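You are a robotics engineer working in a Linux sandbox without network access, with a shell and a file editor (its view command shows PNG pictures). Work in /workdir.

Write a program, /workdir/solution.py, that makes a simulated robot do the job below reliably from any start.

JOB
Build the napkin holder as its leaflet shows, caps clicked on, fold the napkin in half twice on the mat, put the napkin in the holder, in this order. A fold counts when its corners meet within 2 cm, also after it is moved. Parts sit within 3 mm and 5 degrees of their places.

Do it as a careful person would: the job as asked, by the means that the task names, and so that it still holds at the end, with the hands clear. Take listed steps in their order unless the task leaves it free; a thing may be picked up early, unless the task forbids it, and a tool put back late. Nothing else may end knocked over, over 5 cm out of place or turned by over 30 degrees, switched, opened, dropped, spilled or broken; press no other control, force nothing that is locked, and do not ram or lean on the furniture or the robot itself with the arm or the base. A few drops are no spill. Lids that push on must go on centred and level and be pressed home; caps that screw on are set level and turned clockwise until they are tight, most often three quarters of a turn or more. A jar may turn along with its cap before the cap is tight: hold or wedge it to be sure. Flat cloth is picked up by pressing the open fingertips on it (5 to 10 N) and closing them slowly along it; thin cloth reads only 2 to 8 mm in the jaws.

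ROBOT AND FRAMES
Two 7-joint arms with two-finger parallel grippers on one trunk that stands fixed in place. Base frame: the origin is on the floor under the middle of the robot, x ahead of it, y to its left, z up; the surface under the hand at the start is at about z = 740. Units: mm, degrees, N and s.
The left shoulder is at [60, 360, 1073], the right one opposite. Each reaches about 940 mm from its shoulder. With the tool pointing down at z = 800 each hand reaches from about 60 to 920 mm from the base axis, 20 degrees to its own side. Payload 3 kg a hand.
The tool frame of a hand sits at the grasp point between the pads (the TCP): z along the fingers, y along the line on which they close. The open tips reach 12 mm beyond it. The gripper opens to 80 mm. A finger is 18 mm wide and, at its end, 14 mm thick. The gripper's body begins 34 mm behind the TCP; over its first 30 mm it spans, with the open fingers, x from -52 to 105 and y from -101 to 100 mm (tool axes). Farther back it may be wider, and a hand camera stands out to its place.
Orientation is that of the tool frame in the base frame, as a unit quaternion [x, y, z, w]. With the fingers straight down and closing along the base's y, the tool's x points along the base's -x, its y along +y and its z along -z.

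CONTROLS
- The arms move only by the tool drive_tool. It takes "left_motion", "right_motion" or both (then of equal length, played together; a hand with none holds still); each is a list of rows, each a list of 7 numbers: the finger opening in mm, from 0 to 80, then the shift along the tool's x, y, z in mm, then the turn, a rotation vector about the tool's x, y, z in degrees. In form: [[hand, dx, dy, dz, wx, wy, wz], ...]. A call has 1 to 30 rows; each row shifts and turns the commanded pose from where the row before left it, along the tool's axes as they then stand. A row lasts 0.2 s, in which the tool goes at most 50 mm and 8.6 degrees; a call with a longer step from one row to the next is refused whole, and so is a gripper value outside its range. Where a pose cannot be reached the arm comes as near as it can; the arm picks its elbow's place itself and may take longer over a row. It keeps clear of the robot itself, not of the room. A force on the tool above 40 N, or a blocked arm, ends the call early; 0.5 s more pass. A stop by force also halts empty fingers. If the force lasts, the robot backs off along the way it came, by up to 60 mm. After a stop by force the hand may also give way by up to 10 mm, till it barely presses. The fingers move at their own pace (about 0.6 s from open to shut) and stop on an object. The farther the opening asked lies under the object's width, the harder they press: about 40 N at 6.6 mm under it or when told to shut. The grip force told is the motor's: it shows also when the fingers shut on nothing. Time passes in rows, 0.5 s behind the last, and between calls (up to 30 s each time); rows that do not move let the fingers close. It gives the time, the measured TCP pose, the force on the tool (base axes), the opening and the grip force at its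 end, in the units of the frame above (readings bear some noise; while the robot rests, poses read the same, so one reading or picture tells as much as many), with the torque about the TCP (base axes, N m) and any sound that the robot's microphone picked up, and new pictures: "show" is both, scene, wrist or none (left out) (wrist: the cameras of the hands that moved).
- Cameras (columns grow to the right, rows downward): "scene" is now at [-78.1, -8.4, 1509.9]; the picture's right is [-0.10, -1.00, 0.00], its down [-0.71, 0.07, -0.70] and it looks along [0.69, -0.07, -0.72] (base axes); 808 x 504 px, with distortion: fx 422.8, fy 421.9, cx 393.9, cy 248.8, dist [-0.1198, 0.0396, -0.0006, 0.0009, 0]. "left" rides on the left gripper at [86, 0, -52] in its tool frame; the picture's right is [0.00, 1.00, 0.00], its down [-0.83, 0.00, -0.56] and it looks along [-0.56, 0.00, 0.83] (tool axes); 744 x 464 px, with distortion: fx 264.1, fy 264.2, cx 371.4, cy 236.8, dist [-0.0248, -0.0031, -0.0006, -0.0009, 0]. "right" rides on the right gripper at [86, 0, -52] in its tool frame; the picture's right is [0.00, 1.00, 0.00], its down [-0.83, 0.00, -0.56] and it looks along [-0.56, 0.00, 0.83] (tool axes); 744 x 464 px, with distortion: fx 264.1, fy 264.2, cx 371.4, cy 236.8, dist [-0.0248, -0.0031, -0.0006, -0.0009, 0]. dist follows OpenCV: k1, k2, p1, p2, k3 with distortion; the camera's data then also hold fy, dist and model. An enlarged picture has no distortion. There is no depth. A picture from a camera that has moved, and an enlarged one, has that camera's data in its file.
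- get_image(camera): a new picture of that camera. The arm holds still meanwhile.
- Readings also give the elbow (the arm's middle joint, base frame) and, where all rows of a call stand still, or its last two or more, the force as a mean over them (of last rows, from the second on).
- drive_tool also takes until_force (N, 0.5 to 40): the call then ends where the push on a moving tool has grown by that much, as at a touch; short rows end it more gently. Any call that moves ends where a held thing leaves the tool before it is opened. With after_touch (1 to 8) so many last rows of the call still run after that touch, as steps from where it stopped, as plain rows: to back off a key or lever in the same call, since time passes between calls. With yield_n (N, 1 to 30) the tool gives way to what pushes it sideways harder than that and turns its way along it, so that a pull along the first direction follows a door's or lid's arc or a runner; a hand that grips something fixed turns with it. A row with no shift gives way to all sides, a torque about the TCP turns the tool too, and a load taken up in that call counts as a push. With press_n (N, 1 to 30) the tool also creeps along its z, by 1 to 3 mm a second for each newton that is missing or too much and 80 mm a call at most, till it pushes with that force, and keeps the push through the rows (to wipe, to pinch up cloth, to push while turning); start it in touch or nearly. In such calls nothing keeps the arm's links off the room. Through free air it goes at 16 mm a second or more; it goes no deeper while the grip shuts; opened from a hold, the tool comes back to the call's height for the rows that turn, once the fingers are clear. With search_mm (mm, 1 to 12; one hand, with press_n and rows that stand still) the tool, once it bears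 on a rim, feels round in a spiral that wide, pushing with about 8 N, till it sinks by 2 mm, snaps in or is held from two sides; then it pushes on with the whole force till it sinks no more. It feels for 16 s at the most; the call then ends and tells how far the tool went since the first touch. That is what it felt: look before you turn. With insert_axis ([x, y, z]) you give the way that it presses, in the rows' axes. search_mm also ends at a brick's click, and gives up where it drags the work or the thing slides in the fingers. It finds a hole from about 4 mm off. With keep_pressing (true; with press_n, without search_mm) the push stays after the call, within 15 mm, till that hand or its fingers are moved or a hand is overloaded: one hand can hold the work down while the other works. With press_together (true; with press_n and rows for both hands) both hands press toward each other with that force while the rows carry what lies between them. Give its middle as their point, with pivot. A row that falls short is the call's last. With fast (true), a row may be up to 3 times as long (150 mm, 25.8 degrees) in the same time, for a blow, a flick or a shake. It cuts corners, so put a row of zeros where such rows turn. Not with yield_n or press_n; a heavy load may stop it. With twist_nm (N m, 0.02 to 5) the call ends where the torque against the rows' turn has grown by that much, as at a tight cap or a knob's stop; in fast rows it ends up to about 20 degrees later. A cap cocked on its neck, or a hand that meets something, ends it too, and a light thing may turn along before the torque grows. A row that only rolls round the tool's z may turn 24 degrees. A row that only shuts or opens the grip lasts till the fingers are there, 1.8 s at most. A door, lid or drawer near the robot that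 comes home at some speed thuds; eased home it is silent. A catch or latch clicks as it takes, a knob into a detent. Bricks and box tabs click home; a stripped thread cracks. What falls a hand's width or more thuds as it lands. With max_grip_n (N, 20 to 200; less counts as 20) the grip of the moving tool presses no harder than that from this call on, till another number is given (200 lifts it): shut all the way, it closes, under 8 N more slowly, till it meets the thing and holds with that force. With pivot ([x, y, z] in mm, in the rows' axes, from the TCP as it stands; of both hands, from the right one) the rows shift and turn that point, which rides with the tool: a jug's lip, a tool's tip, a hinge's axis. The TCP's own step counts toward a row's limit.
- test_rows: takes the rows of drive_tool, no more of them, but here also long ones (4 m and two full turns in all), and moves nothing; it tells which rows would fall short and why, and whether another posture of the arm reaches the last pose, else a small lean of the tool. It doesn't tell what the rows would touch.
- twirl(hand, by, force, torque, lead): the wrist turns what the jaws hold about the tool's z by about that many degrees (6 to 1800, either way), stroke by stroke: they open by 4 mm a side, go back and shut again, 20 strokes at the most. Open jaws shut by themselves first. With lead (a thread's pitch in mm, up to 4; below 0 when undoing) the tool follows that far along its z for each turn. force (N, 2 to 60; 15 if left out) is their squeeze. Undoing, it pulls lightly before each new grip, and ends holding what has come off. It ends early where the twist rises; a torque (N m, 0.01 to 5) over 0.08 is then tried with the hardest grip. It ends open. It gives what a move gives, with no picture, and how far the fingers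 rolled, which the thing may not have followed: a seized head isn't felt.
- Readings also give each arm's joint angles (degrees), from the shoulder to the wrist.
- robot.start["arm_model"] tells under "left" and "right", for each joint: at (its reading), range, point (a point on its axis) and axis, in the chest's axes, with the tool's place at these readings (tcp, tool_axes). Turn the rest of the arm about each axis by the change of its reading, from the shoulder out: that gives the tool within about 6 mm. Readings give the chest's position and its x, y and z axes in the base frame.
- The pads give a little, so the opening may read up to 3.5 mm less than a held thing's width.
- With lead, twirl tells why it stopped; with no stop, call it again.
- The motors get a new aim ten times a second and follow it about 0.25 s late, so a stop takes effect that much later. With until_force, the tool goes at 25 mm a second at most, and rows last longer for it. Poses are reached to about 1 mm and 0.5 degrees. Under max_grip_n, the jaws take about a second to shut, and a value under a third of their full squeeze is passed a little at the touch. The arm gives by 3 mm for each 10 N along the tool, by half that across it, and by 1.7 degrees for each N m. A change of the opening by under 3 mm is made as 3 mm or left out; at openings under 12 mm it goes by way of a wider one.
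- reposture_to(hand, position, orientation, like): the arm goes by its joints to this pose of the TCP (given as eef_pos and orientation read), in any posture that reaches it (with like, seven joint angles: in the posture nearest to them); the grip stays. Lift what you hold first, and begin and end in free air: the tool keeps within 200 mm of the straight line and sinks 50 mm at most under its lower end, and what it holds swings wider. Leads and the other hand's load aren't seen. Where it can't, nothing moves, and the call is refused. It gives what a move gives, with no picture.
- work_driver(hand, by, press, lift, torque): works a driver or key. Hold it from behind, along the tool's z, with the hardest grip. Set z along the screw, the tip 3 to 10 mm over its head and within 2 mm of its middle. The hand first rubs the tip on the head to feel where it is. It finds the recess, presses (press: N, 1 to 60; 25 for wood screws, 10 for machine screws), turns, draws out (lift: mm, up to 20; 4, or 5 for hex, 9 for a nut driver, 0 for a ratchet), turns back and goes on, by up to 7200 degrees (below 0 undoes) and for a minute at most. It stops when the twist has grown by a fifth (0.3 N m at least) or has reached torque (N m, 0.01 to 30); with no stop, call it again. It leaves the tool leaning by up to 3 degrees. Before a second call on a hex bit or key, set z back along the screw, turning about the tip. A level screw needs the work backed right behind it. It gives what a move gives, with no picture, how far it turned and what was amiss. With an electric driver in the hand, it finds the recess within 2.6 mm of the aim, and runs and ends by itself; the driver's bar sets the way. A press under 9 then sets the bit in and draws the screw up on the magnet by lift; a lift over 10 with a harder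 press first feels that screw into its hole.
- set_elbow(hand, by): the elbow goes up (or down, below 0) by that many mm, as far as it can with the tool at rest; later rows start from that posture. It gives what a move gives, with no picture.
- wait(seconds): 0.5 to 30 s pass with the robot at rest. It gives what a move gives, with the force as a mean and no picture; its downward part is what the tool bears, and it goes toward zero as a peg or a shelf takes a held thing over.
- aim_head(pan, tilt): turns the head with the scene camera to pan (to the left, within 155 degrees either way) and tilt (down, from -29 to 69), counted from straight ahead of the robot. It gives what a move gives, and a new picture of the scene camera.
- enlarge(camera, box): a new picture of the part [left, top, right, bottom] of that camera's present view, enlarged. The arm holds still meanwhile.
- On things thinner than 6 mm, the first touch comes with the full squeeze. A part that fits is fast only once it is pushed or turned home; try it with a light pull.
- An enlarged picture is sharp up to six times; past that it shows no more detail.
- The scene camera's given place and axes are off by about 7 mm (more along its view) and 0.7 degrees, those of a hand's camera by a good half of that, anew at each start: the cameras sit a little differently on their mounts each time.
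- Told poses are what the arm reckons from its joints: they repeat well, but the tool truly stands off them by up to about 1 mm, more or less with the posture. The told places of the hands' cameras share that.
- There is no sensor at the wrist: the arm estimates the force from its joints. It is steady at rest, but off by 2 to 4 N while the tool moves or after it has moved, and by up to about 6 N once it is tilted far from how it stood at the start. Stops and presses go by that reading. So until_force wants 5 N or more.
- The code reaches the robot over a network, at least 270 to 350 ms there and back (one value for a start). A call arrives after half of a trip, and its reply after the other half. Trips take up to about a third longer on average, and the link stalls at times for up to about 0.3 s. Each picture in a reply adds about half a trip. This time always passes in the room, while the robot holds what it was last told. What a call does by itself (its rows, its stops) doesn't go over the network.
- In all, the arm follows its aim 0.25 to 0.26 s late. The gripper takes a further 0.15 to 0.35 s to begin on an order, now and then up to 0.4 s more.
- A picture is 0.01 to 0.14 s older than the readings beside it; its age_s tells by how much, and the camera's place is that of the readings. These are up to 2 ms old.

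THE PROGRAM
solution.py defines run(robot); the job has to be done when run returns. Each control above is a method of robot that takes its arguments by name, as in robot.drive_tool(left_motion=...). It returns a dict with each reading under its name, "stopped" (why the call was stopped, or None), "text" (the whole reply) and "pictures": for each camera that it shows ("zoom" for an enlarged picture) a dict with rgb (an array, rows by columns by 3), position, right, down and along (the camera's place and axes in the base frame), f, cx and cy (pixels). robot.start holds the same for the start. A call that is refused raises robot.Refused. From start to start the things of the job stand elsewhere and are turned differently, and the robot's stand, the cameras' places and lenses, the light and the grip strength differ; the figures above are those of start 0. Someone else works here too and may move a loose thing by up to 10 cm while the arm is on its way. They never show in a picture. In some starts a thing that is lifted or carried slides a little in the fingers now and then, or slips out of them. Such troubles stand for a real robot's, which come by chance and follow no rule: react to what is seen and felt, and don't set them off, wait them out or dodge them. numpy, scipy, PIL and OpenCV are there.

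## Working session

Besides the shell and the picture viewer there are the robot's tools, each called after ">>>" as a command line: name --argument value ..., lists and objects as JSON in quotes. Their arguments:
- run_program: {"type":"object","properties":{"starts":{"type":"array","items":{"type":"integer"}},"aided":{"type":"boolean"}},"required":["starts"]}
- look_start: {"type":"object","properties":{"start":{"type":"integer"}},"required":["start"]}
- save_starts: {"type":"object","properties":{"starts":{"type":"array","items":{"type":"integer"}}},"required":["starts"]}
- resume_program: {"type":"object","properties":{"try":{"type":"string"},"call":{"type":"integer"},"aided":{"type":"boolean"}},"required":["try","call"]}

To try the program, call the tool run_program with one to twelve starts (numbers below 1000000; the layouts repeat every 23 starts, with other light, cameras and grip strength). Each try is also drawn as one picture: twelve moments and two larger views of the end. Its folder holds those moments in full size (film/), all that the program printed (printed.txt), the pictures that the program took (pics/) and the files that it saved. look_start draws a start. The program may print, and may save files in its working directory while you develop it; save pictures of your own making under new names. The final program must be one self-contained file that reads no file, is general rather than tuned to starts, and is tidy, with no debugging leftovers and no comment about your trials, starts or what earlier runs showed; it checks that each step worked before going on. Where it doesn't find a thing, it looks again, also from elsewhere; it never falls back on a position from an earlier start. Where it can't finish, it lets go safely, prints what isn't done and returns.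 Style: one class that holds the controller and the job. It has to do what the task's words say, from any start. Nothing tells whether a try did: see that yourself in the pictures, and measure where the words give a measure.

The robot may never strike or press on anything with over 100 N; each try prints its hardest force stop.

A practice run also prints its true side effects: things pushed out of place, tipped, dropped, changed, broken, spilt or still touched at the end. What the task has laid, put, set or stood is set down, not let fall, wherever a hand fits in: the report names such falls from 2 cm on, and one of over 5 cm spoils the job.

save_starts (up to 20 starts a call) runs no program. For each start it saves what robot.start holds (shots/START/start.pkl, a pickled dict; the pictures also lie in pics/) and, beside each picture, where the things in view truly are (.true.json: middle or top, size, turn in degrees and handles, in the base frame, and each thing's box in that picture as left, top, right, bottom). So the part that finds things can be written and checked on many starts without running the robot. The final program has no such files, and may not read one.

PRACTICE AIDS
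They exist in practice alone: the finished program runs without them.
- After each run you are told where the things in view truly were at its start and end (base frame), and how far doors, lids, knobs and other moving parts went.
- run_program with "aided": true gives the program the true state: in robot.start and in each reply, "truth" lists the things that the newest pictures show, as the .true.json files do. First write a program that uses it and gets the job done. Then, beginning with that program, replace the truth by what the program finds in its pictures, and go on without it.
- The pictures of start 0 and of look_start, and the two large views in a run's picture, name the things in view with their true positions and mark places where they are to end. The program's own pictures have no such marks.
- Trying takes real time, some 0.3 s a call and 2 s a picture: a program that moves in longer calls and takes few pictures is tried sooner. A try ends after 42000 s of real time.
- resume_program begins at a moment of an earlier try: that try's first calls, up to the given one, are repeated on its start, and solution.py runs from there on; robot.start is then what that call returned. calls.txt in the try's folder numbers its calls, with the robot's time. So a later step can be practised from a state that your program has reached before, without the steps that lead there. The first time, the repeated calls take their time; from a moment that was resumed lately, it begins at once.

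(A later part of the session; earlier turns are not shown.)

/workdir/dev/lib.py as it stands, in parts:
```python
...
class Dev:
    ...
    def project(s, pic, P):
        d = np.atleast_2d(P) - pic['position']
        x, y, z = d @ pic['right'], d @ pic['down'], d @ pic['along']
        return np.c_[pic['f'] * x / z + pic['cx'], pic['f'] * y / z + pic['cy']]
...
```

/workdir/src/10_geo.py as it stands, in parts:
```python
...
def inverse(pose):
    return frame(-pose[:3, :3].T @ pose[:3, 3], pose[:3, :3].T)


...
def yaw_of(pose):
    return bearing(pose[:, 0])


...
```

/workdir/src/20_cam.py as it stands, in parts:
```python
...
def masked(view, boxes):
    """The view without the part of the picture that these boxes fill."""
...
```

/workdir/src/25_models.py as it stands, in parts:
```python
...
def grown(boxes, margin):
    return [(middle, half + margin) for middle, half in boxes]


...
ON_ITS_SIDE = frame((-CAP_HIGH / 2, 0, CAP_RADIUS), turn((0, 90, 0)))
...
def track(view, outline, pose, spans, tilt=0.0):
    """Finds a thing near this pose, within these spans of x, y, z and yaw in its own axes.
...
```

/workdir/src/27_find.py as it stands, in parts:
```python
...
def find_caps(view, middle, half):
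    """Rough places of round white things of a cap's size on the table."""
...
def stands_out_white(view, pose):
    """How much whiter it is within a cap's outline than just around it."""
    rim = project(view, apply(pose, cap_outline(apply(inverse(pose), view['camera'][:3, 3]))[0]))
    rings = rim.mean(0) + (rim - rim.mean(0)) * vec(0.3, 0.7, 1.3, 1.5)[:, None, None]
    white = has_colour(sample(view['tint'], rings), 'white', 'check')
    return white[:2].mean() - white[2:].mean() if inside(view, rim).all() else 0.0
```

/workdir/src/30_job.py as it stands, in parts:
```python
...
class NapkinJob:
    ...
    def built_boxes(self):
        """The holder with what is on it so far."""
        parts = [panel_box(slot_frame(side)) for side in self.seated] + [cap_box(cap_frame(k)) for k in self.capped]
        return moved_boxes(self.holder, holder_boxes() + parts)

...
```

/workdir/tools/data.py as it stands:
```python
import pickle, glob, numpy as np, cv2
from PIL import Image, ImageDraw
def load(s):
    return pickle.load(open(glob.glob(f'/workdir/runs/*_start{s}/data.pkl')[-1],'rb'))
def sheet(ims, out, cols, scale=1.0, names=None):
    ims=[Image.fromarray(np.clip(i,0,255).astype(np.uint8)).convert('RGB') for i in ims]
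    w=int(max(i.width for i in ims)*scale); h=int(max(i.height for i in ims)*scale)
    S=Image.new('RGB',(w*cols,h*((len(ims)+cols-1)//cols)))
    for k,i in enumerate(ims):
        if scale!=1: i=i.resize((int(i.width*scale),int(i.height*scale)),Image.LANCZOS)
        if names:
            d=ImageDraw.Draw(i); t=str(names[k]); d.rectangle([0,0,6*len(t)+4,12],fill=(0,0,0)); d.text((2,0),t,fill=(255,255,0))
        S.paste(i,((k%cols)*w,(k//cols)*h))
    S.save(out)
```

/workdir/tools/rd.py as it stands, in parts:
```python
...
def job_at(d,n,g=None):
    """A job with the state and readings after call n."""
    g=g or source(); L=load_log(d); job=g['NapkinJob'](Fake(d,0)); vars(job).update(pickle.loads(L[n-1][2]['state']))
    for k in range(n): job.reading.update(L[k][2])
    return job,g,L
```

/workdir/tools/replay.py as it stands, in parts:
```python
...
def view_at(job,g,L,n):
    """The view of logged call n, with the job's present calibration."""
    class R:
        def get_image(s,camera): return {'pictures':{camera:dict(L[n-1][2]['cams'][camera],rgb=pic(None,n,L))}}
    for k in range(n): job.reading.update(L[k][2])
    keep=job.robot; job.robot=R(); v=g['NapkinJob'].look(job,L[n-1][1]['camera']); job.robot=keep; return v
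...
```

```bash
cd /workdir; cat src/34_napkin.py src/39_run.py; cat dev/u2.py dev/spy.py
```

```text
    # ------------------------------------------------------------ the napkin

    def see_napkin(self):
        """Measures the napkin's corners from above, and the first time also the mat."""
        for attempt in range(2):
            if self.napkin is None or attempt:
                spotted = (find_napkin(masked(view, grown(self.built_boxes(), 15)), (600, 200), (340, 480)) for view in self.overviews())
                self.napkin = next((found[0] for found in spotted if found), self.napkin)
            if self.napkin is None:
                break
            middle = self.napkin.mean(0)
            for view in self.views('left', middle - (40, 0, 0), heights=(1070,)):
                self.holder_has_moved(view)
                view = masked(view, grown(self.built_boxes(), 3))
                self.mat = find_mat(view) if self.mat is None else self.mat
                found = find_napkin(view, middle[:2], 330)
                if found and self.mat is not None:
                    self.napkin = found[0]
                    return found[1]
        raise Trouble("the napkin isn't found")

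    def sheets(self):
        """For each way to face the napkin: a frame in its middle with y along a mid line, and its half sizes."""
        for k in range(4):
            a, b, c, d = np.roll(self.napkin, k, 0)
            along, across = (b + c - a - d) / 2, (c + d - a - b) / 2
            yield frame(self.napkin.mean(0), spin(bearing(across) - 90)), norm(along) / 2, norm(across) / 2

    def insets_on(self, sheet, insets):
        """How far inside the sheet's sides each hand takes it."""
        return {hand: insets[0] if SIDE[hand] * sheet[:3, 1] @ self.open_side > 0.7 else insets[1] for hand in HANDS}

    def grip_on(self, sheet, width, insets=HOLDING):
        """The frame between the hands on the sheet's y axis, and half their distance."""
        left, right = (width - inset for inset in self.insets_on(sheet, insets).values())
        return sheet @ frame((0, (left - right) / 2, 0)), (left + right) / 2

    def draw(self, sheet):
        """The motion by which a folded napkin is drawn toward its closed side while it is pinched."""
        return frame(-DRAW * np.sign(sheet[:3, 1] @ self.open_side) * sheet[:3, 1])

    def room_for_cloth(self, outline):
        """How far an outline on the table keeps from the holder and from the table's rim."""
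        points = (outline + (np.roll(outline, -1, 0) - outline) * np.linspace(0, 1, 7)[:-1, None, None]).reshape(-1, 3)
        holder = np.abs(apply(inverse(self.holder), points)[:, :2]).max(1).min() - BASE_HALF
        return min(holder, outline[:, 0].min() - TABLE_FRONT, self.mat[1, 3] + MAT_HALF + 100 - outline[:, 1].max())

    def plan_press(self, hand, spots, motions, obstacles):
        """The cost and pose for a hand to press on one of these spots, the first being best, and follow the motions."""
        options = []
        for (rank, spot), lean, yaw in itertools.product(enumerate(spots), (0, 10, 20, 28), range(-180, 180, 30)):
            pose = tool(at(spot, TABLE + 14 + 0.4 * lean), yaw, lean, bearing(spot - shoulder(hand)))
            effort = max(strain(hand, motion @ pose) for motion in (motions[0], motions[-1]))
            options.append((rank + lean / 5 + effort / 5 + abs(twist(hand, motions[len(motions) // 2] @ pose)) / 100, pose))
        return cheapest(options, lambda pose: max(crowding(motion @ pose, 20, obstacles) + strain(hand, motion @ pose) / 50
                                                  for motion in motions), enough=4)

    def plan_pinch(self):
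        """Where to pinch the next crease, and how to slide the napkin first if the hands can't get at it.
        Returns one of the sheets, and the hands' ways for sliding or None."""
        obstacles, options = self.obstacles(), []
        room = min(self.room_for_cloth(self.napkin), 12) - 2
        for sheet, length, width in self.sheets():
            for angle in range(-100, 101, 10):
                yaw = wrap(yaw_of(sheet) + angle)
                if width > 1.5 * length or abs(yaw) > 45:
                    continue
                for dx, dy in itertools.product(range(-300, 61, 20), range(-120, 121, 20)):
                    distance = pair_distance(frame(sheet[:3, 3] + (dx, dy, 0), spin(yaw)), width - HOLDING[1])
                    effort = 3 + abs(angle) / 15 + np.hypot(dx, dy) / 60 + (max(0, distance - 735) / 15) ** 2
                    if distance < (765 if any((angle, dx, dy)) else 785):
                        options.append(((yaw / 25) ** 2 + effort * any((angle, dx, dy)),
                                        dict(sheet=sheet, length=length, width=width, angle=angle, shift=vec(dx, dy, 0))))

        def extra_cost(option):
            sheet, length, width = option['sheet'], option['length'], option['width']
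            motions = slide(sheet[:3, 3], option['shift'], option['angle'])
            grip, half = self.grip_on(sheet, width)
            drawn = motions[-1] @ self.draw(sheet)
            if any(self.room_for_cloth(apply(motion, self.napkin)) < room for motion in (drawn, *motions)):
                return np.inf
            cost = max(pair_cost(hand_pair(motion @ grip, half, height), 50, obstacles) for motion, height in ((motions[-1], 13), (drawn, 18)))
            if cost == np.inf or not (option['angle'] or option['shift'].any()):
                return cost
            option['ways'] = {}
            for hand in HANDS:
                if self.folds:
                    end = np.sign(sheet[1, 0]) * SIDE[hand]
                    spots = [(end * (length - inset), 0, 0) for inset in (30, 55)]
                else:
                    spots = [(back - length, SIDE[hand] * (width - inset), 0) for back in (25, 65) for inset in (25, 55, 85)]
                effort, pose = self.plan_press(hand, apply(sheet, spots), motions, obstacles)
                if pose is None:
                    return np.inf
                cost, option['ways'][hand] = cost + effort, [motion @ pose for motion in motions]
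            return cost + max(arms_cost(dict(zip(HANDS, poses))) for poses in zip(*option['ways'].values()))

        _, option = cheapest(options, extra_cost, enough=6)
        if option is None:
            corner, middle = min(self.napkin, key=lambda corner: corner[0]), self.napkin.mean(0)
            motions = slide(middle, vec(min(380 - corner[0], -20), np.clip(self.mat[1, 3] + 30 - middle[1], -80, 80), 0), 0)
            _, pose = self.plan_press('left', [corner + 40 * unit(middle - corner)], motions, obstacles)
            if pose is None or corner[0] < 340:
                raise Trouble("the hands can't get at the napkin")
            return None, {'left': [motion @ pose for motion in motions]}
        return (option['sheet'], option['length'], option['width']), option.get('ways')

    def hover_over_napkin(self, poses, opening):
        """Brings the hands over these poses. Returns whether the napkin still lies where it was measured."""
        self.grip = dict.fromkeys(HANDS, float(opening))
        if len(poses) > 1:
            apart = poses['left'][:3, 3] - poses['right'][:3, 3]
            spread = unit(apart) * max(0, 150 - norm(apart) / 2)
            self.travel({hand: within_reach(hand, raised(shifted(pose, SIDE[hand] * spread), TRAVEL)) for hand, pose in poses.items()})
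            for hand in HANDS:
                self.swing_elbow(hand, 50)
            self.move({hand: [raised(pose, HOVER + 15)] for hand, pose in poses.items()})
        else:
            self.travel({hand: raised(pose, HOVER + 15) for hand, pose in poses.items()})
        others = {hand: moved_boxes(self.pose(other), hand_boxes(opening)) for hand, other in zip(HANDS, HANDS[::-1])}
        return all(napkin_lies_at(masked(self.look(hand), grown(self.built_boxes() + others[hand], 5)), self.napkin) for hand in poses)

    def drag(self, ways):
        """Slides the napkin with the fingertips pressed on it."""
        if not self.hover_over_napkin({hand: way[0] for hand, way in ways.items()}, 20):
            return
        self.move({hand: [shifted(way[0], (0, 0, 25)), shifted(way[0], (0, 0, 3))] for hand, way in ways.items()}, step=20)
        self.hold_still(ways, 5, press_n=4)
        self.drive({hand: [raised(pose, self.pose(hand)[2, 3]) for pose in way[1:]] for hand, way in ways.items()}, step=20, press_n=4)
        motion = ways['left'][-1] @ inverse(ways['left'][0])
        self.napkin = apply(motion, self.napkin)
        self.crease, self.open_side = motion[:3, :3] @ self.crease, motion[:3, :3] @ self.open_side
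        self.rise(HANDS, 860)

    def plan_stow(self, half):
        """Where to release the napkin in the holder, to which side of the hands it is to lie, and their path."""
        obstacles, options = self.obstacles(above=TABLE + FLOOR + 9), []
        square = frame(at(self.holder[:3, 3], TABLE + FLOOR), spin(wrap(yaw_of(self.holder), 90)))
        for way, aside, lowest in itertools.product((1, -1), range(-8, 9, 4), range(16, 53, 4)):
            release = square @ frame((-way * 70, aside, 0))
            path = [(ahead, max(height, lowest)) for ahead, height in HOLDER_PATH]
            options.append((lowest + (max(0, pair_distance(release, half) - 740) / 15) ** 2, (release, way, path)))
        _, option = cheapest(options, lambda option: path_cost(*option, half, obstacles), enough=40)
        if option is None:
            raise Trouble("the hands can't reach into the holder")
        return option

    def plan_lay(self, half):
        """Where on the mat to release the folded napkin, and to which side of the hands it is to lie."""
        obstacles, options = self.obstacles(), []
        for way, yaw in itertools.product((1, -1), range(-50, 51, 10)):
            later = (yaw / 30) ** 2 + 100 * (way < 0) if self.folds else ((abs(yaw) - 25) / 9) ** 2 + 100 * (way > 0)
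            for x, y in itertools.product(range(-130, 131, 10), repeat=2):
                release = frame(apply(self.mat, (x, y, 0)), spin(yaw)) @ frame((-way * sum(SPAN) / 2, 0, 0))
                overhang = np.abs(apply(inverse(self.mat), cloth_outline(release, way, half))[:, :2]).max() - MAT_HALF
                distance = pair_distance(release, half)
                if overhang < 25 and (distance < 790 or not self.folds):
                    cost = (max(0, overhang + 8) / 6) ** 2 + (max(0, distance - 740) / 15) ** 2 + distance / 200
                    cost += (max(0, pair_distance(release, half, way * MAT_PATH[0][0]) - 760) / 40) ** 2
                    options.append((later + cost, (release, way)))

        def extra_cost(option):
            room = self.room_for_cloth(cloth_outline(*option, half, MAT_PATH[0][0]))
            if room < 12:
                return np.inf
            return path_cost(*option, MAT_PATH, half, obstacles) + (max(0, 45 - room) / 6) ** 2

        _, option = cheapest(options, extra_cost, enough=30)
        if option is None:
            raise Trouble('there is no room on the mat')
        return option

    def move_pair(self, stations, half, hands=HANDS, **options):
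        """Takes the hands through stations of (frame on the table, ahead, height)."""
        pairs = [hand_pair(grip, half, height, ahead) for grip, ahead, height in stations]
        self.move({hand: [pair[hand] for pair in pairs] for hand in hands}, **options)

    def fit_to_edges(self, grip, half, insets, ends, trust=False):
        """Corrects the hands' places by a close look from each at the napkin's side under the fingers and at its
        ends, which should lie so far ahead. With `trust`, half of these edges may be unclear."""
        self.move_pair([(grip, 0, 50)], half, step=20)
        places = []
        for hand, inset in self.insets_on(grip, insets).items():
            view, place = masked(self.look(hand), grown(self.built_boxes(), 2)), grip @ frame((0, SIDE[hand] * half, 0))
            sides = [edge_offset(view, place @ frame((-np.sign(end) * 29, SIDE[hand] * inset, 0), spin(90 * SIDE[hand])), 19) for end in ends]
            beyond = [edge_offset(view, place @ frame((end, SIDE[hand] * (inset - 26), 0), spin(180 * (end < 0))), 18) for end in ends]
            if (sides + beyond).count(None) > trust * len(ends):
                raise Trouble("the napkin's edge isn't where it was")
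            ahead = np.mean([np.sign(end) * offset for end, offset in zip(ends, beyond)]) if None not in beyond else 0
            places.append(apply(place, (ahead, SIDE[hand] * min(side or 0 for side in sides), 0)))
        left, right = places
        return frame((left + right) / 2, spin(bearing(left - right) - 90)), norm(left - right) / 2

    def press_on(self, grip, half):
        self.move_pair([(grip, 0, 20)], half, step=20, tolerance=2.5)
        self.move_pair([(grip, 0, 16)], half, step=5, tolerance=2.5)
        self.hold_still(HANDS, 4, press_n=7, keep_pressing=True)

    def gather(self, hands, *openings):
        """Moves the jaws slowly to these openings in turn while the fingertips press on the cloth."""
        for opening in openings:
            for _ in range(3):
                ramps = {hand: np.linspace(self.grip[hand], opening, 1 + max(1, round(abs(self.grip[hand] - opening) / 4.2))) for hand in hands}
                count = max(map(len, ramps.values()))
                rows = {hand + '_motion': [[float(w)] + [0] * 6 for w in np.pad(ramp, (2, count + 1 - len(ramp)), 'edge')] for hand, ramp in ramps.items()}
                stopped = self.call('drive_tool', **rows, press_n=7, keep_pressing=True)['stopped']
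                self.grip.update({hand: float(np.clip(self.width(hand), opening, 80) if stopped else opening) for hand in hands})
                if not stopped:
                    break
            else:
                raise Trouble("the jaws don't gather the cloth")

    def pinch_one_layer(self, grip, half):
        """Raises a ridge along the open napkin's mid line with both hands, and takes it."""
        self.press_on(grip, half)
        self.gather(HANDS, 26, 0)
        if min(map(self.width, HANDS)) < 1:
            self.gather(HANDS, 50)
            self.misses += 1
            raise Trouble("the jaws don't hold the napkin")
        return grip, half

    def pinch_two_layers(self, grip, half, insets):
        """Raises a ridge along the folded napkin's mid line. Fingertips gather both layers only on its closed side.
        When the napkin is drawn by that side, its halves swing in, and both layers arch up on the open side too.
        The other jaws come down on that arch from above, which lays the upper layer close to the lower."""
        hold, spread = self.grip_on(grip, half, np.subtract(HOLDING, insets))
        leader, follower = sorted(HANDS, key=lambda hand: SIDE[hand] * grip[:3, 1] @ self.open_side)
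        self.press_on(grip, half)
        self.gather([leader], 26, 16)
        self.move_pair([(grip, 0, 24)], half, [leader], step=8)
        self.set_grip([leader], 30)
        if self.clamp([leader], hold, spread, self.holds_cloth):
            self.move_pair([(hold, 0, 22)], spread, step=6)
            hold, self.napkin = self.draw(grip) @ hold, apply(self.draw(grip), self.napkin)
            self.move_pair([(hold, 0, 22)], spread, step=8)
            self.move_pair([(hold, 0, 42)], spread, [follower], step=8)
            self.set_grip(HANDS, 32)
            if self.clamp(HANDS, hold, spread, self.holds_four_layers):
                return hold, spread + TAUT
        self.press_on(hold, spread)
        self.gather(HANDS, 72)
        self.misses += 1
        raise Trouble("the ridge doesn't hold all the layers")

    def clamp(self, hands, grip, half, holds):
        """Lowers the open jaws round a ridge or crease, clear of the table, shuts them slowly on its faces and
        lifts it a little. Returns whether they hold it as they should and keep it; if not, they open again."""
        wide = int(self.grip[hands[0]])
        self.move_pair([(grip, 0, 23)], half, hands, step=8)
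        self.move_pair([(grip, 0, 18)], half, hands, step=4)
        rows = [[opening] + [0] * 6 for opening in (*range(wide - 6, 11, -6), 2, 2, 2)]
        self.call('drive_tool', **{hand + '_motion': rows for hand in hands})
        self.grip.update(dict.fromkeys(hands, 2.0))
        taken = {hand: self.width(hand) for hand in hands}
        if all(map(holds, hands)):
            self.move_pair([(grip, 0, 36)], half, hands, step=8)
            if all(holds(hand) and self.width(hand) > taken[hand] - 0.9 for hand in hands):
                return True
            self.move_pair([(grip, 0, 21)], half, hands, step=4)
        self.set_grip(hands, wide)
        return False

    def holds_four_layers(self, hand):
        """Whether the jaws read four layers. On the closed side, which they may squeeze flat, none can be missing."""
        on_open_side = self.pose(hand)[:3, 0] @ self.open_side > 0
        return self.holds_cloth(hand) and 3 * on_open_side < self.width(hand) < 7

    def holds_cloth(self, hand):
        return self.grip[hand] < 3 and self.width(hand) > 1 and self.reading[hand + '_finger_force'] > 1.2

    def take_crease(self):
        """Takes the last crease, which bulges up from the mat, with both hands."""
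        self.see_napkin()
        sheet, length, width = max((s for s in self.sheets() if s[0][0, 0] > 0), key=lambda s: abs(s[0][:3, 0] @ self.crease))
        way = -np.sign(sheet[:3, 0] @ self.crease)
        grip, half = self.grip_on(sheet @ frame((-way * (length - CREASE_DEPTH), 0, 0)), width)
        if pair_cost(hand_pair(grip, half, 16), 42, self.obstacles()) == np.inf:
            raise Trouble("the hands can't get at the crease")
        in_place = self.hover_over_napkin(hand_pair(grip, half, 0), 42)
        grip, half = self.fit_to_edges(grip, half, HOLDING, [-way * CREASE_DEPTH], trust=in_place)
        for _ in range(2):
            if self.clamp(HANDS, grip, half, self.holds_four_layers if self.folds == 2 else self.holds_cloth):
                return grip, half + TAUT
        raise Trouble("the jaws don't hold all the layers")

    def carry_cloth(self, grip, half, goal, height):
        """Lifts the held napkin till it hangs free, and carries it over to this frame on the table."""
        if self.pose('left')[2, 3] < TABLE + 110:
            self.move_pair([(grip, 0, 110), (grip, 0, height)], half, step=15, tolerance=6)
        motions = slide(grip[:3, 3], at(goal[:3, 3] - grip[:3, 3], 0), wrap(yaw_of(goal) - yaw_of(grip)))
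        self.move_pair([(motion @ grip, 0, height) for motion in motions[1:]], half, step=18)
        self.open_side = motions[-1][:3, :3] @ self.open_side

    def lay_cloth(self, half, release, way, path):
        """Lays the hanging napkin down along the path, opens the jaws and lifts the hands."""
        stations = [(release, way * ahead, height) for ahead, height in path]
        self.move_pair(stations[:1], half, step=18)
        self.hold_still(HANDS, 3)
        if not all(map(self.holds_cloth, HANDS)):
            raise Trouble('the napkin has slipped from the jaws')
        self.move_pair([station for station in stations[1:] if abs(station[1]) > 25], half, step=12)
        self.move_pair([station for station in stations[1:] if abs(station[1]) <= 25], half, step=6)
        self.set_grip(HANDS, 12)
        self.move_pair([(release, 0, path[-1][1] + 24)], half, step=5, opening=30)
        self.napkin, self.crease = cloth_outline(release, way, half), -way * release[:3, 0]
        self.rise(HANDS, 870)

    def lay_on_mat(self, grip, half, release, way):
        self.carry_cloth(grip, half, release @ frame((way * MAT_PATH[0][0], 0, 0)), 205)
        self.lay_cloth(half, release, way, MAT_PATH)

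    def fold(self):
        """Lifts the napkin by its mid line and lays it down doubled. After a miss, it tries nearer the edges."""
        insets = vec(*GATHERING[self.folds]) / (1 + self.misses % 2)
        for _ in range(6):
            self.see_napkin()
            chosen, ways = self.plan_pinch()
            if ways:
                self.drag(ways)
                continue
            sheet, length, width = chosen
            if self.hover_over_napkin(hand_pair(*self.grip_on(sheet, width, insets), 0), 50):
                break
        else:
            raise Trouble("the napkin can't be brought within reach")
        release, way = self.plan_lay(self.grip_on(sheet, width)[1])
        grip, half = self.fit_to_edges(*self.grip_on(sheet, width, insets), insets, (-length, length), trust=True)
        grip, half = self.pinch_two_layers(grip, half, insets) if self.folds else self.pinch_one_layer(grip, half)
        self.lay_on_mat(grip, half, release, way)
        self.folds, self.misses = self.folds + 1, 0
        if self.folds == 1:
            self.open_side = -self.crease

    def lies_folded(self):
        """Whether the napkin's outline is a clean rectangle of the size that its folds should give it."""
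        return self.see_napkin() > 0.85 and has_sides(self.napkin, NAPKIN / 2, NAPKIN / self.folds)

    def lay_again(self):
        """Lifts an untidy fold by its crease, which lets the layers hang straight, and lays it on the mat anew."""
        grip, half = self.take_crease()
        self.lay_on_mat(grip, half, *self.plan_lay(half))

    def lies_in_holder(self, view):
        """Whether this view shows a square of cloth within the holder's walls, as large as the folded napkin with its bulge."""
        places, cloth, _ = napkin_plan(masked(view, grown(self.built_boxes()[1:], 3)), self.holder[:2, 3], 220, TABLE + FLOOR)
        spots, side = np.float32(apply(inverse(self.holder), places[cloth])[:, :2]), NAPKIN / 2 + 6
        return cloth.any() and np.abs(spots).max() < POST_AT and has_sides(cv2.boxPoints(cv2.minAreaRect(spots)), side, side)

    def stow(self):
        """Takes the folded napkin by its last crease and lays it into the holder."""
        self.measure_holder('right')
        grip, half = self.take_crease()
        for _ in range(4):
            release, way, path = self.plan_stow(half)
            start = raised(release @ frame((way * path[0][0], 0, 0)), TABLE)
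            self.carry_cloth(grip, half, start, 255)
            grip = start
            if not any(self.holder_has_moved(self.look(hand)) for hand in HANDS):
                break
        self.lay_cloth(half, release, way, path)
        self.stowed = any(map(self.lies_in_holder, self.views('right', self.holder[:3, 3], heights=(1000,))))
        if not self.stowed:
            raise Trouble("the napkin doesn't lie in the holder")

    def fold_and_stow(self):
        for folds in (1, 2):
            self.persist(self.fold, lambda: self.folds == folds, 10)
            self.persist(self.lay_again, self.lies_folded, 3)
            self.tidy_folds = folds
        self.persist(self.stow, lambda: self.stowed, 4)

    # ------------------------------------------------------------ the whole job

    def left_to_do(self):
        counts = ((4 - len(self.seated), 'panel(s) to slot in'), (4 - len(self.clicked), 'cap(s) to click on'),
                  (2 - self.tidy_folds, 'fold(s) to make'), (1 - self.stowed, 'napkin to lay in the holder'))
        return ', '.join(f'{count} {what}' for count, what in counts if count)

    def run(self):
        try:
            self.persist(self.survey, lambda: len(self.mount) == 2, 3)
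            self.build()
            self.fold_and_stow()
        except (Trouble, self.robot.Refused) as trouble:
            print(trouble)
        try:
            self.free_hands()
            self.park(*HANDS)
        except (Trouble, self.robot.Refused) as trouble:
            print(trouble)
        print(f'Not done: {self.left_to_do()}.' if self.left_to_do() else 'Done.')


def run(robot):
    NapkinJob(robot).run()
def main(job):
    s = my_start(); restore(job, '245_start%d' % s, {461: 97, 465: 82, 479: 93, 464: 99, 467: 93}[s]); job.grip = {'left': 50.0, 'right': 2.0}
    l, r = (job.pose(h)[:3, 3] for h in HANDS); hold = frame(at((l + r) / 2, TABLE), spin(bearing(l - r) - 90)); half = norm(l - r) / 2
    out = []; W = lambda: '/'.join('%.1f' % job.width(h) for h in HANDS)
    def shot(): job.call('enlarge', camera='left', box=[272, 265, 472, 415]); out.append(I(corners(job, hold)[:, 0]))
    job.move_pair([(hold, 0, 42)], half, ['left'], step=8); job.set_grip(HANDS, OPEN); shot()
    job.move_pair([(hold, 0, 23)], half, step=8); job.move_pair([(hold, 0, 18)], half, step=4); shot()
    ok = job.clamp(HANDS, hold, half, job.holds_four_layers); out.append('%s %s' % (ok, W())); shot()
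    if ok:
        release, way = job.plan_lay(half + TAUT); job.lay_on_mat(hold, half + TAUT, release, way); Z = corners(job, release)
        out.append('e%d%st%d' % (spread(Z), I(Z[:, 0] * way - 150), job.top))
    print(*out)
OPEN = 30


# ---- development spy
import sys as _sys, pickle as _pickle, traceback as _tb, time as _time
np.set_printoptions(precision=2, suppress=True, linewidth=220)
_LOG = []; _JOB = []; _TXT = open('spy.txt', 'w')
def note(*a): print('#%d' % len(_LOG), *a, file=_TXT, flush=True)
class Spy:
    def __init__(s, r): s._r = r; s.start = r.start; s.Refused = r.Refused; s.truth = r.start.get('truth')
    def __getattr__(s, name):
        def f(**k):
            r = getattr(s._r, name)(**k)
            st = [fr.name for fr in _tb.extract_stack()[:-1] if fr.name not in ('call', '<genexpr>', '<lambda>', 'run', '<module>', 'persist')]
            d = {a: b for a, b in r.items() if a != 'pictures'}
            d['cams'] = {c: {a: b for a, b in p.items() if a != 'rgb'} for c, p in (r.get('pictures') or {}).items()}
            d['state'] = _pickle.dumps({a: b for a, b in vars(_JOB[0]).items() if a not in ('robot', 'reading', 'dev') and not callable(b)})
            _LOG.append((name, k, d, st[-4:]))
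            if r.get('truth'): s.truth = r['truth']
            hs = [h for h in HANDS if h + '_motion' in k or k.get('camera') == h]
            o = ' '.join('%s=%s' % (a, b) for a, b in k.items() if 'motion' not in a and a != 'insert_axis')
            note('>'.join([x for x in st if x not in ('drive', 'move', 'look', 'hold_still')][-2:]), o, *['%s %s w%.1f F%s' % (h[0], r[h + '_eef_pos'], r[h + '_width'], np.round(r[h + '_contact_force']).astype(int).tolist()) for h in hs if h + '_eef_pos' in r], *(['STOP', r['stopped']] if r.get('stopped') else []), *(['HEARD', r['heard']] if r.get('heard') else []))
            return r
        return f
_track = track
def track(view, outline, pose, spans, tilt=0.0):
    P, sup = _track(view, outline, pose, spans, tilt)
    caller = _sys._getframe(1).f_code.co_name
    if caller not in ('caps_in', 'see_panels'):
        e = inverse(pose) @ P; note('   track', caller, 'sup %.2f' % sup, 'step', np.r_[e[:3, 3], rotvec_of(e[:3, :3])])
    return P, sup
_Trouble_init = Trouble.__init__
def _ti(self, *a): Exception.__init__(self, *a); note('   TROUBLE', *a)
Trouble.__init__ = _ti
def run(robot):
    job = NapkinJob(Spy(robot)); _pickle.dump({a: b for a, b in robot.start.items() if a != 'pictures'}, open('start.pkl', 'wb'))
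    _JOB.append(job)
    try:
        (main if 'main' in globals() else NapkinJob.run)(job)
    except Exception:
        print(_tb.format_exc()[-900:])
    _pickle.dump(_LOG, open('log.pkl', 'wb'))
    print('calls', len(_LOG), 'time %.0f' % job.reading['time'])
def restore(job, run, call):
    L = _pickle.load(open('/workdir/runs/%s/log.pkl' % run, 'rb')); vars(job).update(_pickle.loads(L[call - 1][2]['state']))
def things(job, name): return [t for t in job.robot.truth if t['name'] == name and 'centre' in t]
def my_start():
    import os, re
    try: return int(re.search(r'start(\d+)', os.getcwd()).group(1))
    except Exception: return -1
```

```bash
cd /workdir/tools; cat t33.py; cat rd.py | head -60; grep -n "TROUBLE\|pick camera" ../runs/250_start494/spy.txt | sed -n 1,60p | cut -c1-200
```

```text
from rd import *
import sys
d='/workdir/runs/'+sys.argv[1]
for n in map(int,sys.argv[2].split(',')):
    job,g,L=job_at(d,n); v=view_at(job,g,L,n); globals().update({k:g[k] for k in 'track frame spin lying_cap_outline cap_outline yaw_of find_caps masked grown stands_out_white'.split()})
    v=masked(v,grown(job.built_boxes()[1:],1)); rough=find_caps(v,v['tool'][:2,3],40)[0]; out=[]
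    for outline,yaw,span in [(cap_outline,0,0)]+[(lying_cap_outline,y,15) for y in range(0,360,30)]:
        pose,s=track(v,outline,frame(job.ground(rough),spin(yaw)),(6,6,0.3,span)); out.append('%d:%.2f'%(yaw_of(pose),s))
    print(n,'tool yaw %d'%yaw_of(v['tool']),*out)
from replay import *
def readings(L):
    R=[];cur={}
    for l in L: cur=dict(cur,**l[2]); R.append(cur)
    return R
def job_at(d,n,g=None):
    """A job with the state and readings after call n."""
    g=g or source(); L=load_log(d); job=g['NapkinJob'](Fake(d,0)); vars(job).update(pickle.loads(L[n-1][2]['state']))
    for k in range(n): job.reading.update(L[k][2])
    return job,g,L
26:#23 fit_panel>pick camera=right
53:#44 fit_panel>pick camera=right
59:#48    TROUBLE a move was stopped: stopped in row 5 (right hand): the held thing left the tool; the commanded pose is now the measured one
67:#55 fit_panel>pick camera=right
93:#75 fit_panel>pick camera=right
120:#96 fit_panel>pick camera=right
145:#115 fit_cap>pick camera=right
174:#137 fit_cap>pick camera=right
205:#161 fit_cap>pick camera=right
210:#165    TROUBLE a move was stopped: stopped in row 7 (right hand): the held thing left the tool; the commanded pose is now the measured one
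218:#172 fit_cap>pick camera=right
219:#172    TROUBLE the cap isn't turned as it seemed to be
222:#175 stand_cap_up>pick camera=right
223:#175    TROUBLE the cap isn't turned as it seemed to be
226:#178 stand_cap_up>pick camera=right
227:#178    TROUBLE the cap isn't turned as it seemed to be
230:#181 stand_cap_up>pick camera=right
231:#181    TROUBLE the cap isn't turned as it seemed to be
234:#184 stand_cap_up>pick camera=right
235:#184    TROUBLE the cap isn't turned as it seemed to be
238:#187 stand_cap_up>pick camera=right
239:#187    TROUBLE the cap isn't turned as it seemed to be
242:#190 stand_cap_up>pick camera=right
243:#190    TROUBLE the cap isn't turned as it seemed to be
246:#193 stand_cap_up>pick camera=right
247:#193    TROUBLE the cap isn't turned as it seemed to be
250:#196 stand_cap_up>pick camera=right
251:#196    TROUBLE the cap isn't turned as it seemed to be
254:#199 stand_cap_up>pick camera=right
255:#199    TROUBLE the cap isn't turned as it seemed to be
258:#202 stand_cap_up>pick camera=right
259:#202    TROUBLE the cap isn't turned as it seemed to be
262:#205 stand_cap_up>pick camera=right
263:#205    TROUBLE the cap isn't turned as it seemed to be
266:#208 stand_cap_up>pick camera=right
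267:#208    TROUBLE the cap isn't turned as it seemed to be
270:#211 stand_cap_up>pick camera=right
271:#211    TROUBLE the cap isn't turned as it seemed to be
274:#214 stand_cap_up>pick camera=right
275:#214    TROUBLE the cap isn't turned as it seemed to be
278:#217 stand_cap_up>pick camera=right
279:#217    TROUBLE the cap isn't turned as it seemed to be
282:#220 stand_cap_up>pick camera=right
283:#220    TROUBLE the cap isn't turned as it seemed to be
286:#223 stand_cap_up>pick camera=right
287:#223    TROUBLE the cap isn't turned as it seemed to be
290:#226 stand_cap_up>pick camera=right
291:#226    TROUBLE the cap isn't turned as it seemed to be
293:#227    TROUBLE a step failed again and again
```

```bash
cd /workdir/tools; cat > t37.py <<'E'
from rd import *
import sys
d='/workdir/runs/'+sys.argv[1]
ims=[]
for n in map(int,sys.argv[2].split(',')):
    job,g,L=job_at(d,n); v=view_at(job,g,L,n); globals().update({k:g[k] for k in 'track frame spin lying_cap_outline cap_outline yaw_of find_caps masked grown stands_out_white inverse ON_ITS_SIDE apply project levelled'.split()})
    v=masked(v,grown(job.built_boxes()[1:],1)); rough=find_caps(v,v['tool'][:2,3],40)[0]
    out=''
    if job.fallen_cap is not None:
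        ly=job.fallen_cap@inverse(ON_ITS_SIDE)
        pose,s=track(v,lying_cap_outline,ly,(6,6,0.3,15))
        out='expected %s yaw %d -> %s yaw %d sup %.2f white %.2f'%(ly[:3,3].round(1),yaw_of(ly),pose[:3,3].round(1),yaw_of(pose),s,stands_out_white(v,pose@ON_ITS_SIDE))
        pose,s=track(v,lying_cap_outline,ly,(6,6,4,15)); out+=' | z %.1f sup %.2f'%(pose[2,3],s)
    print(n,'tool yaw %d'%yaw_of(v['tool']),'rough',rough.round(1),out)
    c=project(v,rough).astype(int); ims.append(cv2.resize(v['rgb'][max(0,c[1]-60):c[1]+60,c[0]-80:c[0]+80],(480,360),interpolation=cv2.INTER_CUBIC))
    T=[t for t in L[n-1][2].get('truth',[]) if 'cap' in t['name'] or 'rack' in t['name']]
print(T)
cv2.imwrite('/workdir/v/t37.png',np.hstack(ims[:4])[...,::-1])
E
python3 t37.py 250_start494 172,175,178,181,184,187,190
```

```text
172 tool yaw 160 rough [ 604.  -309.7  750. ] 
175 tool yaw -106 rough [ 605.7 -294.6  750. ] 
178 tool yaw 177 rough [ 605.2 -310.1  750. ] 
181 tool yaw -99 rough [ 603.9 -296.1  750. ] 
184 tool yaw -97 rough [ 602.9 -305.   750. ] 
187 tool yaw -100 rough [ 605.5 -295.6  750. ] 
190 tool yaw -96 rough [ 602.2 -306.4  750. ] 
[{'name': 'snow cap', 'centre': [816.0, -70.0, 750.0], 'size': [22.0, 22.0, 20.0], 'yaw': -71.0, 'tilt': 0, 'foot_top_z': [740.0, 760.0]}, {'name': 'snow cap', 'centre': [508.0, -222.0, 798.0], 'size': [22.0, 22.0, 20.0], 'yaw': -176.0, 'tilt': 0, 'foot_top_z': [788.0, 808.0]}, {'name': 'snow cap', 'centre': [449.0, -9.0, 798.0], 'size': [22.0, 22.0, 20.0], 'yaw': 89.0, 'tilt': 0, 'foot_top_z': [788.0, 808.0]}, {'name': 'snow cap', 'centre': [602.0, -310.0, 750.0], 'size': [22.0, 22.0, 20.0], 'yaw': -12.0, 'tilt': 95, 'foot_top_z': [736.0, 765.0]}]
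```

View /workdir/v/t37.png

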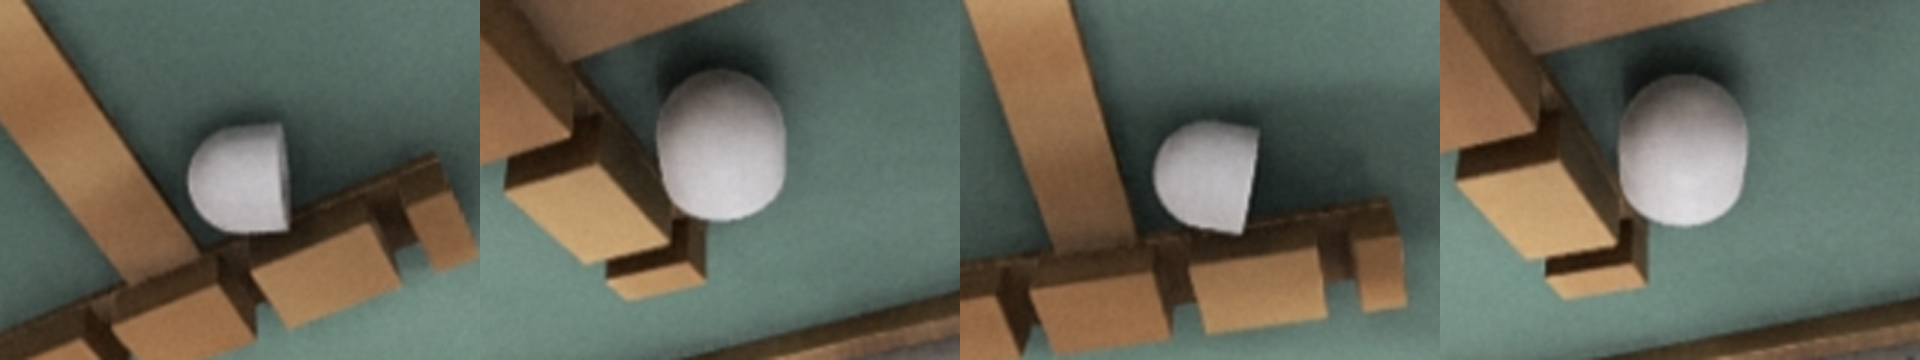

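```bash
cd /workdir; grep -H "pick until_force.*STOP" runs/2[0-5]*/spy.txt runs/1[5-9]*/spy.txt 2>/dev/null | cut -c1-210 | head -30; cat tools/replay.py | head -50; cat tools/ed.py
```

```text
"""Replays a logged run through the present src; stops at call `upto`. Use: job, g = replay(dir, upto)"""
import sys, glob, pickle, os, numpy as np, cv2
sys.path.insert(0,'/workdir/tools')
from data import sheet
from PIL import Image
def rundir(s):
    s=str(s); return s if '/' in s else sorted(glob.glob(f'/workdir/runs/*_start{s}'))[-1]
def load_log(d):
    d=rundir(d); L=pickle.load(open(d+'/log.pkl','rb'))
    files=[f for f in sorted(glob.glob(d+'/pics/*.png'), key=lambda f:(int(os.path.basename(f).split('_')[0]),f)) if not os.path.basename(f).startswith('000')]
    i=max(0,len(files)-sum(len(l[2]['cams']) for l in L))
    for name,k,r,st in L:
        for c in sorted(r['cams']):
            r['cams'][c]['file']=files[i] if i<len(files) else None; i+=1
    return L
class Done(BaseException): pass
class Fake:
    class Refused(Exception): pass
    def __init__(s,d,upto):
        s.L=load_log(d); s.i=0; s.upto=upto or len(s.L); s.start=pickle.load(open(rundir(d)+'/start.pkl','rb'))
    def __getattr__(s,name):
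        def f(**k):
            if s.i>=s.upto: s.next=(name,k); raise Done()
            n,kk,r,st=s.L[s.i]
            if n!=name: print('diverged at',s.i+1,n,name); raise Done()
            s.i+=1; r=dict(r); r['pictures']={c:dict(p,rgb=np.array(Image.open(p['file']).convert('RGB'))) for c,p in r['cams'].items()}
            return r
        return f
def source():
    g={}; exec(compile(''.join(open(f).read() for f in sorted(glob.glob('/workdir/src/*.py'))),'src','exec'),g); return g
def replay(d,upto=None,g=None):
    g=g or source(); job=g['NapkinJob'](Fake(d,upto)); look=job.look; job.seen=[]
    def keep(c): v=look(c); job.seen=job.seen[-3:]+[v]; return v
    job.look=keep
    try: job.run()
    except Done: pass
    return job,g
def pic(d,n,L=None):
    L=L or load_log(d)
    while not L[n-1][2]['cams']: n-=1
    return np.array(Image.open(list(L[n-1][2]['cams'].values())[0]['file']).convert('RGB'))
def truth(r,name): return [t for t in r.get('truth') or [] if t['name']==name and 'centre' in t]
def show(d,ns,cols=2,scale=1.0,crop=None):
    L=load_log(d); ims=[pic(d,n,L) for n in ns]
    if crop: ims=[i[crop[1]:crop[3],crop[0]:crop[2]] for i in ims]
    sheet(ims,'/workdir/v/a.png',cols,scale,list(ns))
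def view_at(job,g,L,n):
    """The view of logged call n, with the job's present calibration."""
    class R:
        def get_image(s,camera): return {'pictures':{camera:dict(L[n-1][2]['cams'][camera],rgb=pic(None,n,L))}}
def sub(path, old, new, count=1):
    path = '/workdir/' + (path if '.' in path else 'src/%s.py' % path); s = open(path).read(); assert s.count(old) >= 1, (path, old); open(path, 'w').write(s.replace(old, new, count))
def between(path, a, b, new):
    path = '/workdir/' + (path if '.' in path else 'src/%s.py' % path); s = open(path).read(); i = s.index(a); j = s.index(b, i) if b else len(s); open(path, 'w').write(s[:i] + new + s[j:])
```

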